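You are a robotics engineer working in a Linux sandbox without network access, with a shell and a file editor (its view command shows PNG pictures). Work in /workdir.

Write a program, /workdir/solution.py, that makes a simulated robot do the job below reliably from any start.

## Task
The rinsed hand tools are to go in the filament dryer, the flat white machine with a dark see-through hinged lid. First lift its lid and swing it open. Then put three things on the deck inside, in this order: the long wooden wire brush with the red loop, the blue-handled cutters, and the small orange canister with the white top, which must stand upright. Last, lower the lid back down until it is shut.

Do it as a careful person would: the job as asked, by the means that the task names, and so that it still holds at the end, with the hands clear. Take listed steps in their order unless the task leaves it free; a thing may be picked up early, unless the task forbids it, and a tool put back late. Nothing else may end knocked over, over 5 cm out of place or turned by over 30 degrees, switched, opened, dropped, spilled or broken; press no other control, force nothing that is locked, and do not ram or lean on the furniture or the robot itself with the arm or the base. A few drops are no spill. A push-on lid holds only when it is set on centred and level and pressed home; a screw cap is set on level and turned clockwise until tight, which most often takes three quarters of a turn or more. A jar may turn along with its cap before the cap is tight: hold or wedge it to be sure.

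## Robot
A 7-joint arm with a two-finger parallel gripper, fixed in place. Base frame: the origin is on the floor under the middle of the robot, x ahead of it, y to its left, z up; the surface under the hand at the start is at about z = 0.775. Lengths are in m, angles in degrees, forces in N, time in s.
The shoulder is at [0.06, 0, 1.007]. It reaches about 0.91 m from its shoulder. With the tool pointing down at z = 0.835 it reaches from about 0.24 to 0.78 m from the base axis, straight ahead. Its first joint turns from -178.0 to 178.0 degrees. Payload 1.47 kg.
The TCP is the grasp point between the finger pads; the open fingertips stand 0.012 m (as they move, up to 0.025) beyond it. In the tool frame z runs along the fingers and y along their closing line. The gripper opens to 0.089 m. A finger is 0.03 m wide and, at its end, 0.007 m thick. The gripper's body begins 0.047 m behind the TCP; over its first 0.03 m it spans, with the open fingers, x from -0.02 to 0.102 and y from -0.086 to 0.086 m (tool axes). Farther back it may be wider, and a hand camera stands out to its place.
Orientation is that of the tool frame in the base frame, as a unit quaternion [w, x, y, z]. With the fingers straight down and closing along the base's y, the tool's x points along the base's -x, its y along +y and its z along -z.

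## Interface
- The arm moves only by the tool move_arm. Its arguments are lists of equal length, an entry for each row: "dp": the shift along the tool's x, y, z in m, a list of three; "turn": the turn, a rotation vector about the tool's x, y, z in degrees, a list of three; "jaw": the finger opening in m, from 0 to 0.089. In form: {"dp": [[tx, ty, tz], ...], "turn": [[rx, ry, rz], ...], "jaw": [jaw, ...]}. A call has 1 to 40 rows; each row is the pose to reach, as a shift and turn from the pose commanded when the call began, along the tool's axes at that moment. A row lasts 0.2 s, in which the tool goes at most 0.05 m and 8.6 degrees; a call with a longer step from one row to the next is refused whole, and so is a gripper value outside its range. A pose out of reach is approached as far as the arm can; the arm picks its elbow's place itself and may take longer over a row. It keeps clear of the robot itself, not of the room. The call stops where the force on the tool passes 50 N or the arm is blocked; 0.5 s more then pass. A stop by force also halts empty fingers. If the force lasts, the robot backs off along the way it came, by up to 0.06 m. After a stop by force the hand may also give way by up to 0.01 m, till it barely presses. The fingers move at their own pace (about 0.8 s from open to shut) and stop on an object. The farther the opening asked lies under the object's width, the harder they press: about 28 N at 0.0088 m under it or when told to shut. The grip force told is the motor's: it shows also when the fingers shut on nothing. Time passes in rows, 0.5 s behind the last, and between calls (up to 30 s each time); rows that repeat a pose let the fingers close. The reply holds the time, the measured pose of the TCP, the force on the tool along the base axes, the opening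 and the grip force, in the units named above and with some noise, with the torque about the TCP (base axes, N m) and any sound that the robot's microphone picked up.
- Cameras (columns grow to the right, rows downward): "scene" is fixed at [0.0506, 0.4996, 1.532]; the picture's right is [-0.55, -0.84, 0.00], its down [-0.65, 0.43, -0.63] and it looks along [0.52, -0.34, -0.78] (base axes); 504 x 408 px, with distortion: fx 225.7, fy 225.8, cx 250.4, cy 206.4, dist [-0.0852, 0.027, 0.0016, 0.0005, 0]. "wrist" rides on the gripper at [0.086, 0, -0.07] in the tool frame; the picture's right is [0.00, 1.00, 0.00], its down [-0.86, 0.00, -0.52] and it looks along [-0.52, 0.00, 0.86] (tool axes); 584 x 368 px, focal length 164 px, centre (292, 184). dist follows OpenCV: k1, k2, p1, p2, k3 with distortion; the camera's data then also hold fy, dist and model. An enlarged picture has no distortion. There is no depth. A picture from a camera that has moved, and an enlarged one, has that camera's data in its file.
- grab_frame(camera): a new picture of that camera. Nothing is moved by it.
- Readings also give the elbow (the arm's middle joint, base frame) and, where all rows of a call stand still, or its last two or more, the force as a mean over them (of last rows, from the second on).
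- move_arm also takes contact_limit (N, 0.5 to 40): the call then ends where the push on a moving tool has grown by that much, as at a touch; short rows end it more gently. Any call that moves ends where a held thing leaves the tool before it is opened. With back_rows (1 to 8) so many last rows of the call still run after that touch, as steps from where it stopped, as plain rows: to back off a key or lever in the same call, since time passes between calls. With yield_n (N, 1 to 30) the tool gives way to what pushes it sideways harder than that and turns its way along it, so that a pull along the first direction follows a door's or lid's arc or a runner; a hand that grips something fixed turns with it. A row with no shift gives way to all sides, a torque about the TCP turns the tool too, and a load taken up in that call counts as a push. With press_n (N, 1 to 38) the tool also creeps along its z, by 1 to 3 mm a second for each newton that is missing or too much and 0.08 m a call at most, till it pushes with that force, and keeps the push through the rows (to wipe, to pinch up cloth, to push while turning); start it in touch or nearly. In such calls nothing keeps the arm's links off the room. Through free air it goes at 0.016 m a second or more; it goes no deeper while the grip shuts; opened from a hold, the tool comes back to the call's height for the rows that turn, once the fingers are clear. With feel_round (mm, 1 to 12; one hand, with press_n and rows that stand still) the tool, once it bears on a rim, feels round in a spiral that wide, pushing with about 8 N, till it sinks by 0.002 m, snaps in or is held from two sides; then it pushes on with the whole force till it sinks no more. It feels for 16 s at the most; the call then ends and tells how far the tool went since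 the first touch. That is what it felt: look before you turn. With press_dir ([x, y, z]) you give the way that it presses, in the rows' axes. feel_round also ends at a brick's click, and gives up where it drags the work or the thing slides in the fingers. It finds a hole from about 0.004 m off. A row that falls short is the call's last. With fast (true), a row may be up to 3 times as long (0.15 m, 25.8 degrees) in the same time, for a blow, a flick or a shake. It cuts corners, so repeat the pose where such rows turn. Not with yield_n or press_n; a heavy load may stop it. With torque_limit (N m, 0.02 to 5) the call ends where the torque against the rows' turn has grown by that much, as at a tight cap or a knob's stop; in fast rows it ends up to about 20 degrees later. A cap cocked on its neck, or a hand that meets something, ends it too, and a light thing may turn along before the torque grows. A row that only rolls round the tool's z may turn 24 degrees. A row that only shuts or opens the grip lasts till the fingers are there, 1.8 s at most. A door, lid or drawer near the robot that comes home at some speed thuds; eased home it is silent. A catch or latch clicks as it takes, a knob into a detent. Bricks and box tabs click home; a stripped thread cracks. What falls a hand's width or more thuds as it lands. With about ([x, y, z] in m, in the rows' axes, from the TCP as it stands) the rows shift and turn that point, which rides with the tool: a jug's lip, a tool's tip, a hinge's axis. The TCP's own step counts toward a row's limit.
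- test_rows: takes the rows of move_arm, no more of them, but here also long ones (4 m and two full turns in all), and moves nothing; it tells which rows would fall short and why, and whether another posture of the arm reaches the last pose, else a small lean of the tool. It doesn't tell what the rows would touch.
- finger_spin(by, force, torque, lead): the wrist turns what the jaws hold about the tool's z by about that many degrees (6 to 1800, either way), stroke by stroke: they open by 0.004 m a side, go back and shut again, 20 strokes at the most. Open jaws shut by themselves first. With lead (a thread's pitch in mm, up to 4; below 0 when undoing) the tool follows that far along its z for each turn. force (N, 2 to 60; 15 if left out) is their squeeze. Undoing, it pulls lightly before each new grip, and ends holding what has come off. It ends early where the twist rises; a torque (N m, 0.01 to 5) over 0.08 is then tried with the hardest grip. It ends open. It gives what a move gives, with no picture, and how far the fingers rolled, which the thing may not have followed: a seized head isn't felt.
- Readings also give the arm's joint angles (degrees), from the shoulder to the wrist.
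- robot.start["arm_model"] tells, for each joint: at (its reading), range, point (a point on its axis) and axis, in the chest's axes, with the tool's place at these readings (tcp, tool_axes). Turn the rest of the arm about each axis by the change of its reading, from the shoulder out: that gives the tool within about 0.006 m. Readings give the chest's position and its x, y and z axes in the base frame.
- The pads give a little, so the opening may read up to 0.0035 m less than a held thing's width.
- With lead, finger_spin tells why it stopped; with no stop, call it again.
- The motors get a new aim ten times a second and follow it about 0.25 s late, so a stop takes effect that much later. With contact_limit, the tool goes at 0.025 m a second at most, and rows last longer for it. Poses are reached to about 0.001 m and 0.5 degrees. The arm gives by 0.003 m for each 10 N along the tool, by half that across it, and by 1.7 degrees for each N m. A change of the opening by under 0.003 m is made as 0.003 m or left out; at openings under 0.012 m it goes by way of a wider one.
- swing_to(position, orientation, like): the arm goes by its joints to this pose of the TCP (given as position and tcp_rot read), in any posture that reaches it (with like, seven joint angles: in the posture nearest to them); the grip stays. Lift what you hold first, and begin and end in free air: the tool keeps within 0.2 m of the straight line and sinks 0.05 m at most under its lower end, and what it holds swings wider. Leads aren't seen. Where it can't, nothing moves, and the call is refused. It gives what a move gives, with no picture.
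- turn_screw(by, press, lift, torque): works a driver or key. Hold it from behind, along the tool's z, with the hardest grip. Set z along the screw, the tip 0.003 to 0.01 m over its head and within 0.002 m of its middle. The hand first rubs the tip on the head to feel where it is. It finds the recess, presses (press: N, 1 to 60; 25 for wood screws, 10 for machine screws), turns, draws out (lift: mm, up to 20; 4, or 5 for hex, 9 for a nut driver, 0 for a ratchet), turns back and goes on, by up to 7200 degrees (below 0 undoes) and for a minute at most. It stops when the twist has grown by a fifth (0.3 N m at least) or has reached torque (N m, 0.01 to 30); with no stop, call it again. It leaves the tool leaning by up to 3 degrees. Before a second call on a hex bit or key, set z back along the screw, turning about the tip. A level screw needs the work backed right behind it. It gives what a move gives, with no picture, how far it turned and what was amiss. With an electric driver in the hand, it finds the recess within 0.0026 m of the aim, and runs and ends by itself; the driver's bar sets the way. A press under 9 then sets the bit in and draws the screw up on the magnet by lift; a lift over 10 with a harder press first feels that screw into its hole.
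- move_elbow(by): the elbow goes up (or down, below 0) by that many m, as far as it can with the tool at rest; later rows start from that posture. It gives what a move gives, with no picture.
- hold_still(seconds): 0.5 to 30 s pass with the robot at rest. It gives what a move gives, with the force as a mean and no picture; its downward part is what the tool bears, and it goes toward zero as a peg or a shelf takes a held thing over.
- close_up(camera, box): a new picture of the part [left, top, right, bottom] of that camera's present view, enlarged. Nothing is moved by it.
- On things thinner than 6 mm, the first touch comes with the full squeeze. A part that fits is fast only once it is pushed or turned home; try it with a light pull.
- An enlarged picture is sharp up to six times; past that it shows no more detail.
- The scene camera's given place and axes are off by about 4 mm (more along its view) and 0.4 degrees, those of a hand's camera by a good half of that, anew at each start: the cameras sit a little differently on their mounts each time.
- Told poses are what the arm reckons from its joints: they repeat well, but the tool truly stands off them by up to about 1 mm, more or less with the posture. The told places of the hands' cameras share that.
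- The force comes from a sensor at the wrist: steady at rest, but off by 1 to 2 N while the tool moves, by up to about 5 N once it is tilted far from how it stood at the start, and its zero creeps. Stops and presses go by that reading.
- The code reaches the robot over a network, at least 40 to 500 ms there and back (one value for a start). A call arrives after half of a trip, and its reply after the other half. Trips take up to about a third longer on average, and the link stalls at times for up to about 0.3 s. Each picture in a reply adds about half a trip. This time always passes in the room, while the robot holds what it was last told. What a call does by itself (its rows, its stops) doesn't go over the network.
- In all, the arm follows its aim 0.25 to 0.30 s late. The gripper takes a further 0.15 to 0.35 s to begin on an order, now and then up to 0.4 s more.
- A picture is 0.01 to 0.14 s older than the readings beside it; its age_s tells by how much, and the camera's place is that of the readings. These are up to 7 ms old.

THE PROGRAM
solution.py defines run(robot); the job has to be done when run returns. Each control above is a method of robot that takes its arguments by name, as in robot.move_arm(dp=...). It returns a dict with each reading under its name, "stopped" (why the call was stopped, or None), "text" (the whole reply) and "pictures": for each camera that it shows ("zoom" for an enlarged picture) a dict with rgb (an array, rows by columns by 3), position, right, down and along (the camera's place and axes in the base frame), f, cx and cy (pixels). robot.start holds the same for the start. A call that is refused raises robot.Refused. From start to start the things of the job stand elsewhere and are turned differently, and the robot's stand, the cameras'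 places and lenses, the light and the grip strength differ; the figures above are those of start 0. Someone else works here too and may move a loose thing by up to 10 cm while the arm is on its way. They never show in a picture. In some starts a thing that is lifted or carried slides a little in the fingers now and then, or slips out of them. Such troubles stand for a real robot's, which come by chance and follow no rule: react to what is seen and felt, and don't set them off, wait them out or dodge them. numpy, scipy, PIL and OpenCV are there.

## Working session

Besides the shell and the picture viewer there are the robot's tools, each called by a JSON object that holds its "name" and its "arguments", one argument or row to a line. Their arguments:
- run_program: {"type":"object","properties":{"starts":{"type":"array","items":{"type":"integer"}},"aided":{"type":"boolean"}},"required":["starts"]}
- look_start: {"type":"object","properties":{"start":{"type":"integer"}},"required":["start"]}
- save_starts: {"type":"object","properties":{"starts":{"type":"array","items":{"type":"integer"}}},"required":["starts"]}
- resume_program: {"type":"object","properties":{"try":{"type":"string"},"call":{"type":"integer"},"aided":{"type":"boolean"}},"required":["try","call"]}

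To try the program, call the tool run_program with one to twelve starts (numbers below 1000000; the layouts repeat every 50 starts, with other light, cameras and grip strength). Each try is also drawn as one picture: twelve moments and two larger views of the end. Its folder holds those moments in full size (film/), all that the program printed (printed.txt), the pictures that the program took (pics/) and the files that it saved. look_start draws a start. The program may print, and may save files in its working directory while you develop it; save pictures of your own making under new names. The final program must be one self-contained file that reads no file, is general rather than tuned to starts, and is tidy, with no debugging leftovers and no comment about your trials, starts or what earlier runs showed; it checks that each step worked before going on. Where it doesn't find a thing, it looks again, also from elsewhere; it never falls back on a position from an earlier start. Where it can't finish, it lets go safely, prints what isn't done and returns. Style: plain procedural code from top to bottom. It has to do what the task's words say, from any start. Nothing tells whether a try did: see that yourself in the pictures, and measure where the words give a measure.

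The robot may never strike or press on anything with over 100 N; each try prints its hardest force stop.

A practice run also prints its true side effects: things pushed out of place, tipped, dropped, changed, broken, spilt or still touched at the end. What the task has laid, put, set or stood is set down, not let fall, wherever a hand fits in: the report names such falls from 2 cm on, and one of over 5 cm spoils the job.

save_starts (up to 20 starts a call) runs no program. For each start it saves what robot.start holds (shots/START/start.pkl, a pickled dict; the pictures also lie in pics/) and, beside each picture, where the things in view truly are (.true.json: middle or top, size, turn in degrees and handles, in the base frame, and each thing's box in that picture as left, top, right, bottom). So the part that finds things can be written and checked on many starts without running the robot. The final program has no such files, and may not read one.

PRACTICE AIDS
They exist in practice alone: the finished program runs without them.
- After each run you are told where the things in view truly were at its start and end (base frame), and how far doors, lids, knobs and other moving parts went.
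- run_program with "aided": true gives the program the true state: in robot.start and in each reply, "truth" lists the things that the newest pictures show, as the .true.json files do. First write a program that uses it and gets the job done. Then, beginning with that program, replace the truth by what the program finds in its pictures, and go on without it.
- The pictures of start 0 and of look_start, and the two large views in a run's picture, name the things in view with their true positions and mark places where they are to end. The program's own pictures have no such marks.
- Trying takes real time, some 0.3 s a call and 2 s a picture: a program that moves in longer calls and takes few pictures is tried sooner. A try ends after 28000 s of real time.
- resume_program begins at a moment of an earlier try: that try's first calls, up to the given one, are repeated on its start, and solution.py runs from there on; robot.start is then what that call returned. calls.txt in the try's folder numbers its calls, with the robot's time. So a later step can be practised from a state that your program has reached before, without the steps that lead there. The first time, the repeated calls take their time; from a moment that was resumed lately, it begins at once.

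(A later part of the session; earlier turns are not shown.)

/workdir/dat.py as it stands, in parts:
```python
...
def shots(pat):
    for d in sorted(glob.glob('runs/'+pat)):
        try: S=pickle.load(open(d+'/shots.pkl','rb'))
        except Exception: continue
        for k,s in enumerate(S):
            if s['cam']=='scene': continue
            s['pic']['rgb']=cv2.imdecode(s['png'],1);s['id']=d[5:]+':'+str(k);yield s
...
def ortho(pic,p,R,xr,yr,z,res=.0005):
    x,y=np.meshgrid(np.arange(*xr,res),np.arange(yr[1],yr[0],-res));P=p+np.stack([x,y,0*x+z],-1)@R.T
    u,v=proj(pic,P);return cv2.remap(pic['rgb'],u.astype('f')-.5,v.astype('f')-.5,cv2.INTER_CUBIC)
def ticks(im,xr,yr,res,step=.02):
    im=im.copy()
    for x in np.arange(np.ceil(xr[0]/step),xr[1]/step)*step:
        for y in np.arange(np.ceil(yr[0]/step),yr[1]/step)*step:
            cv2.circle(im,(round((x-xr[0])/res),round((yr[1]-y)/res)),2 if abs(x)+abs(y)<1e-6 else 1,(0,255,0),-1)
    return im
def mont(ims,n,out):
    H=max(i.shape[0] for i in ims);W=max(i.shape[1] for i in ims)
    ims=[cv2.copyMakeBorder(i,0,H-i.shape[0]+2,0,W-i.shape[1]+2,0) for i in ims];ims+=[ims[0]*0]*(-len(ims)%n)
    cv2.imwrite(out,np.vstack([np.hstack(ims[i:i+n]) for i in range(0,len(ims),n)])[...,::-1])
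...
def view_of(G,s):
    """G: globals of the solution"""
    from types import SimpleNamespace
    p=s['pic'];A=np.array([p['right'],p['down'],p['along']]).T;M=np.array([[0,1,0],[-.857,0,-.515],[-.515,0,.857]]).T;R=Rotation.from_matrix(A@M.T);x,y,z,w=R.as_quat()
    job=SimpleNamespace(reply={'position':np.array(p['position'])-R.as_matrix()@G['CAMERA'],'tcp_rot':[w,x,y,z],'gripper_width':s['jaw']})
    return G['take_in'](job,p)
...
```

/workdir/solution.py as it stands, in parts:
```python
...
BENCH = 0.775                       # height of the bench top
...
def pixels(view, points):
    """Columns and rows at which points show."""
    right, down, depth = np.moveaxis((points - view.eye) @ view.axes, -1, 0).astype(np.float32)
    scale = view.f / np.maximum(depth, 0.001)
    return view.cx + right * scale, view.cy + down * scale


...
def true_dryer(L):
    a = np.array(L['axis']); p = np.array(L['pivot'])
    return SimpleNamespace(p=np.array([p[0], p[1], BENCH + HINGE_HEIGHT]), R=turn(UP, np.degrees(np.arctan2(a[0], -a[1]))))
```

View /workdir/v/m1.png

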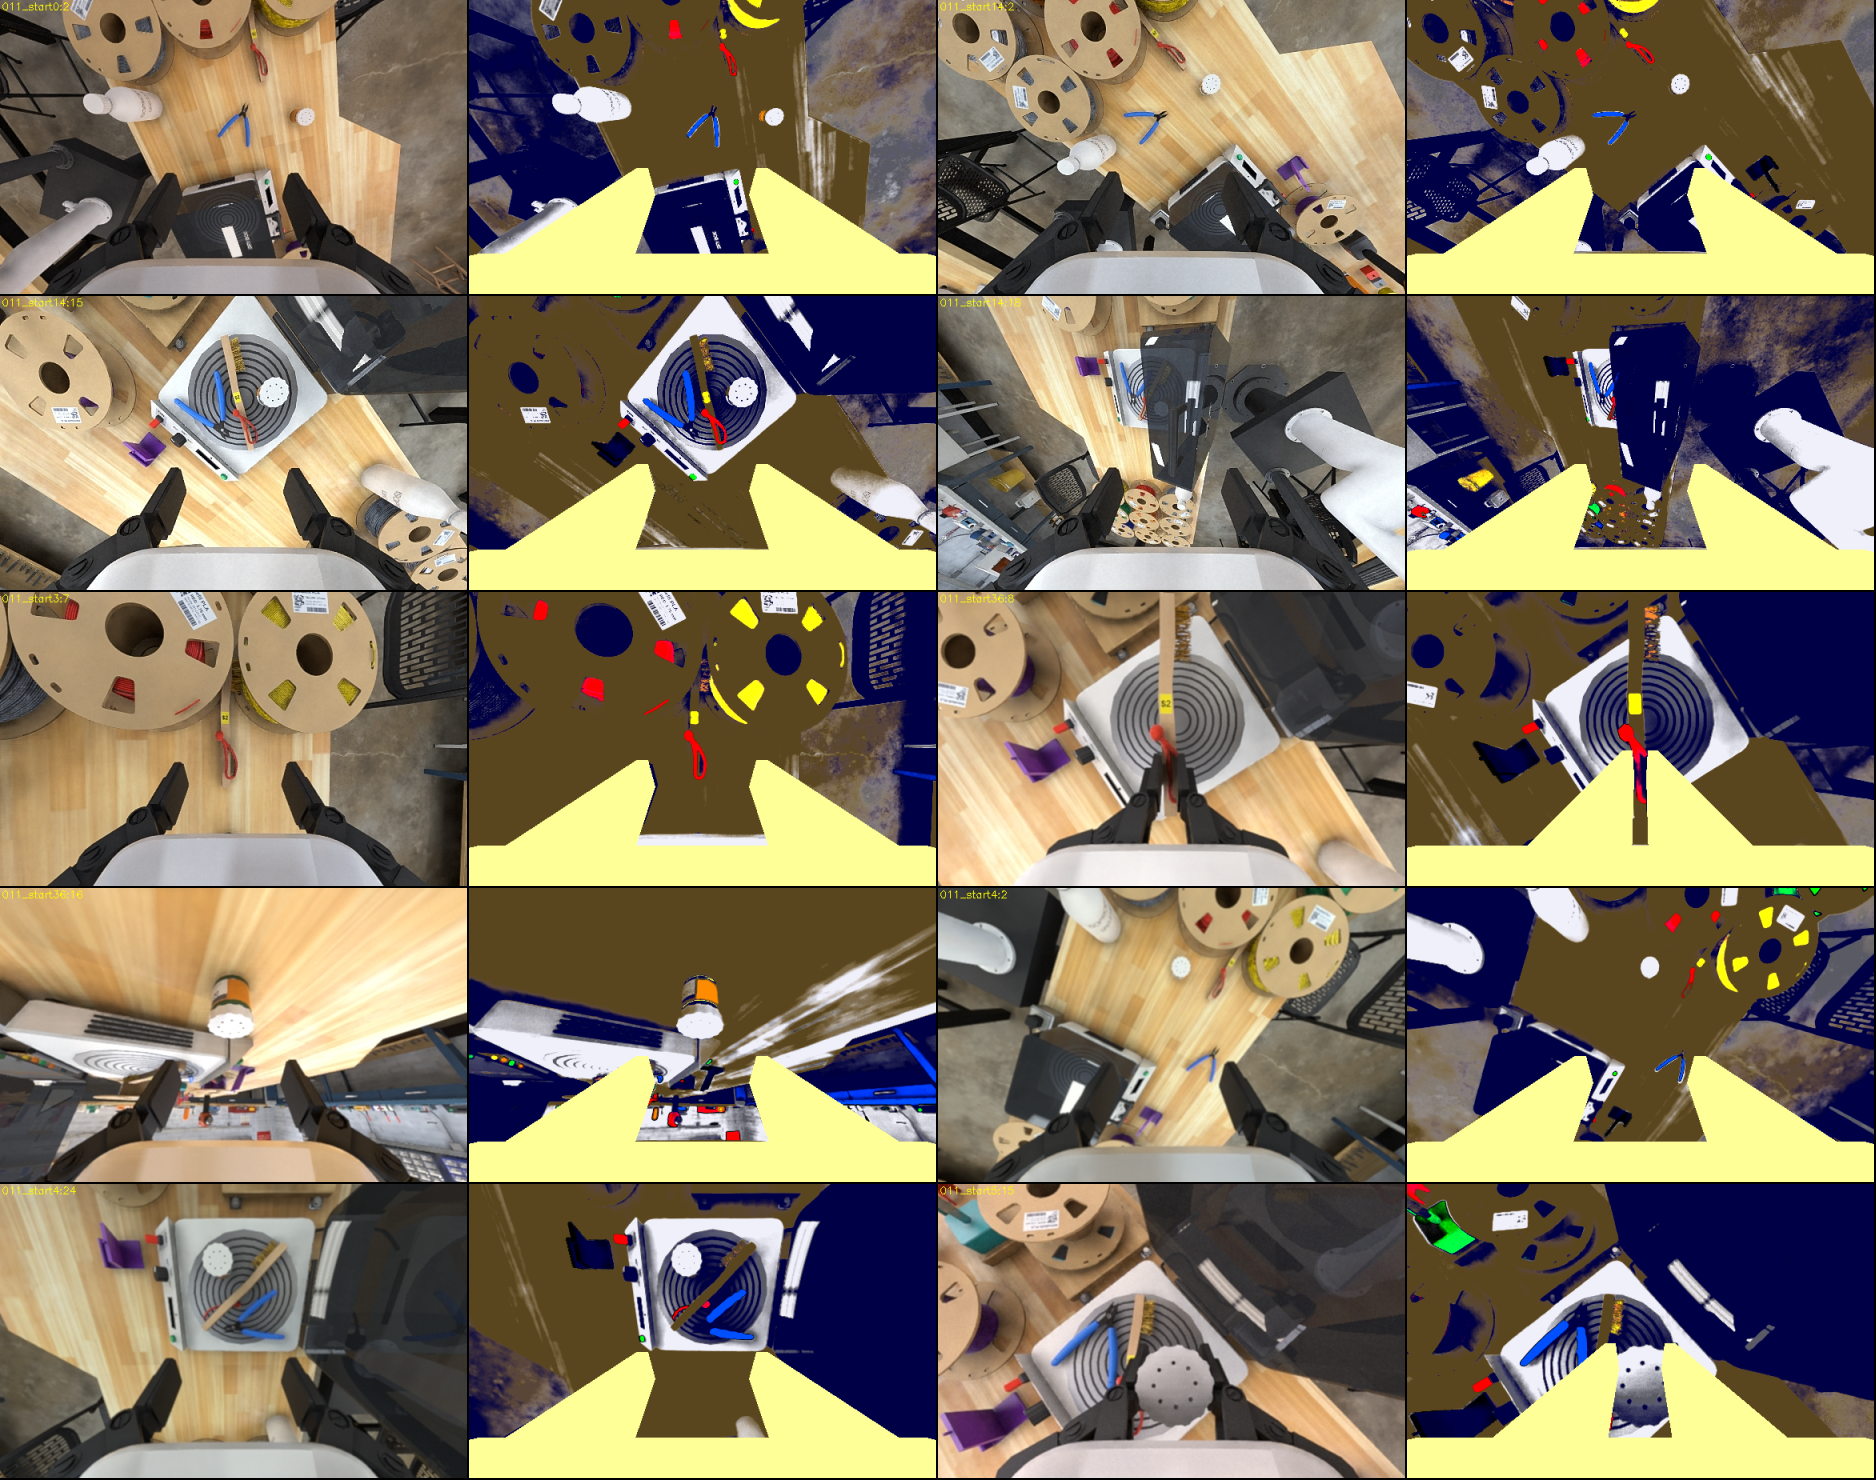

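```bash
cd /workdir && cat > t9.py <<'E'
exec(open('solution.py').read());from dat import *
S=[s for s in shots('011*') if s['tag'] in('strip','sight brush','dryer','deck','handle','held','start')]
# hub centres: dark blobs in ortho at trial height, triangulated over views
for name,(u,v) in dict(red=(.239,.566),yellow=(.444,.564),grey=(.038,.554),purple=(.34,-.23),holder=(.09,-.24)).items():
    A=[];B=[];rad=[]
    for s in S:
        if 'filament dryer lid' not in s['all']: continue
        d=true_dryer(s['all']['filament dryer lid']);vw=view_of(globals(),s);c=d.p+d.R@(u,v,0);c[2]=BENCH+(.12 if name=='holder' else .06)
        m=(vw.maps['dark']>.5).astype('uint8');n,lab,st,ce=cv2.connectedComponentsWithStats(m);x,y=pixels(vw,c[None]);x,y=float(x[0]),float(y[0])
        if not(20<x<560 and 20<y<230):continue
        k=np.argmin(np.hypot(ce[:,0]-x,ce[:,1]-y)+1e3*(st[:,4]<40))
        if np.hypot(ce[k,0]-x,ce[k,1]-y)>25 or st[k,4]<.65*st[k,2]*st[k,3]:continue
        r=d.R.T@vw.axes@np.array([(ce[k,0]-vw.cx)/vw.f,(ce[k,1]-vw.cy)/vw.f,1]);r/=np.linalg.norm(r);M=np.eye(3)-np.outer(r,r);A.append(M);B.append(M@(d.R.T@(vw.eye-d.p)))
    w=np.ones(len(A))
    for _ in range(10):
        P=np.linalg.lstsq(np.vstack([a*k for a,k in zip(A,w)]),np.hstack([b*k for b,k in zip(B,w)]),rcond=None)[0];e=np.array([np.linalg.norm(a@P-b) for a,b in zip(A,B)]);w=1/np.sqrt(e+.001)
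    print(name,len(A),P+(0,0,.052),np.median(e))
s=[s for s in S if s['id']=='011_start14:2'][0];d=true_dryer(s['all']['filament dryer lid']);ims=[]
xr,yr=(-.1,.6),(.3,.7)
s2=[s for s in S if s['id']=='011_start4:2'][0];d2=true_dryer(s2['all']['filament dryer lid'])
ims+=[ticks(ortho(s['pic'],d.p,d.R,xr,yr,.014,.001),xr,yr,.001,.05),ticks(ortho(s2['pic'],d2.p,d2.R,xr,yr,0,.001),xr,yr,.001,.05)]
s=[s for s in S if s['id']=='011_start0:3'][0];d=true_dryer(s['all']['filament dryer lid']);xr,yr=(-.1,.6),(-.45,-.05)
ims+=[ticks(ortho(s['pic'],d.p,d.R,xr,yr,z,.001),xr,yr,.001,.05) for z in(0,.06)]
mont(ims,2,'v/m1.png')
E
python3 t9.py
```

```text
red 11 [0.2353 0.5633 0.0714] 0.003308312966894642
yellow 9 [0.4416 0.5671 0.0651] 0.003701343709934275
grey 11 [0.0376 0.5553 0.0645] 0.0024814191161003315
purple 21 [ 0.3612 -0.2714  0.0575] 0.0027757642549015083
holder 19 [ 0.064  -0.2447  0.1183] 0.041730821187676626
```

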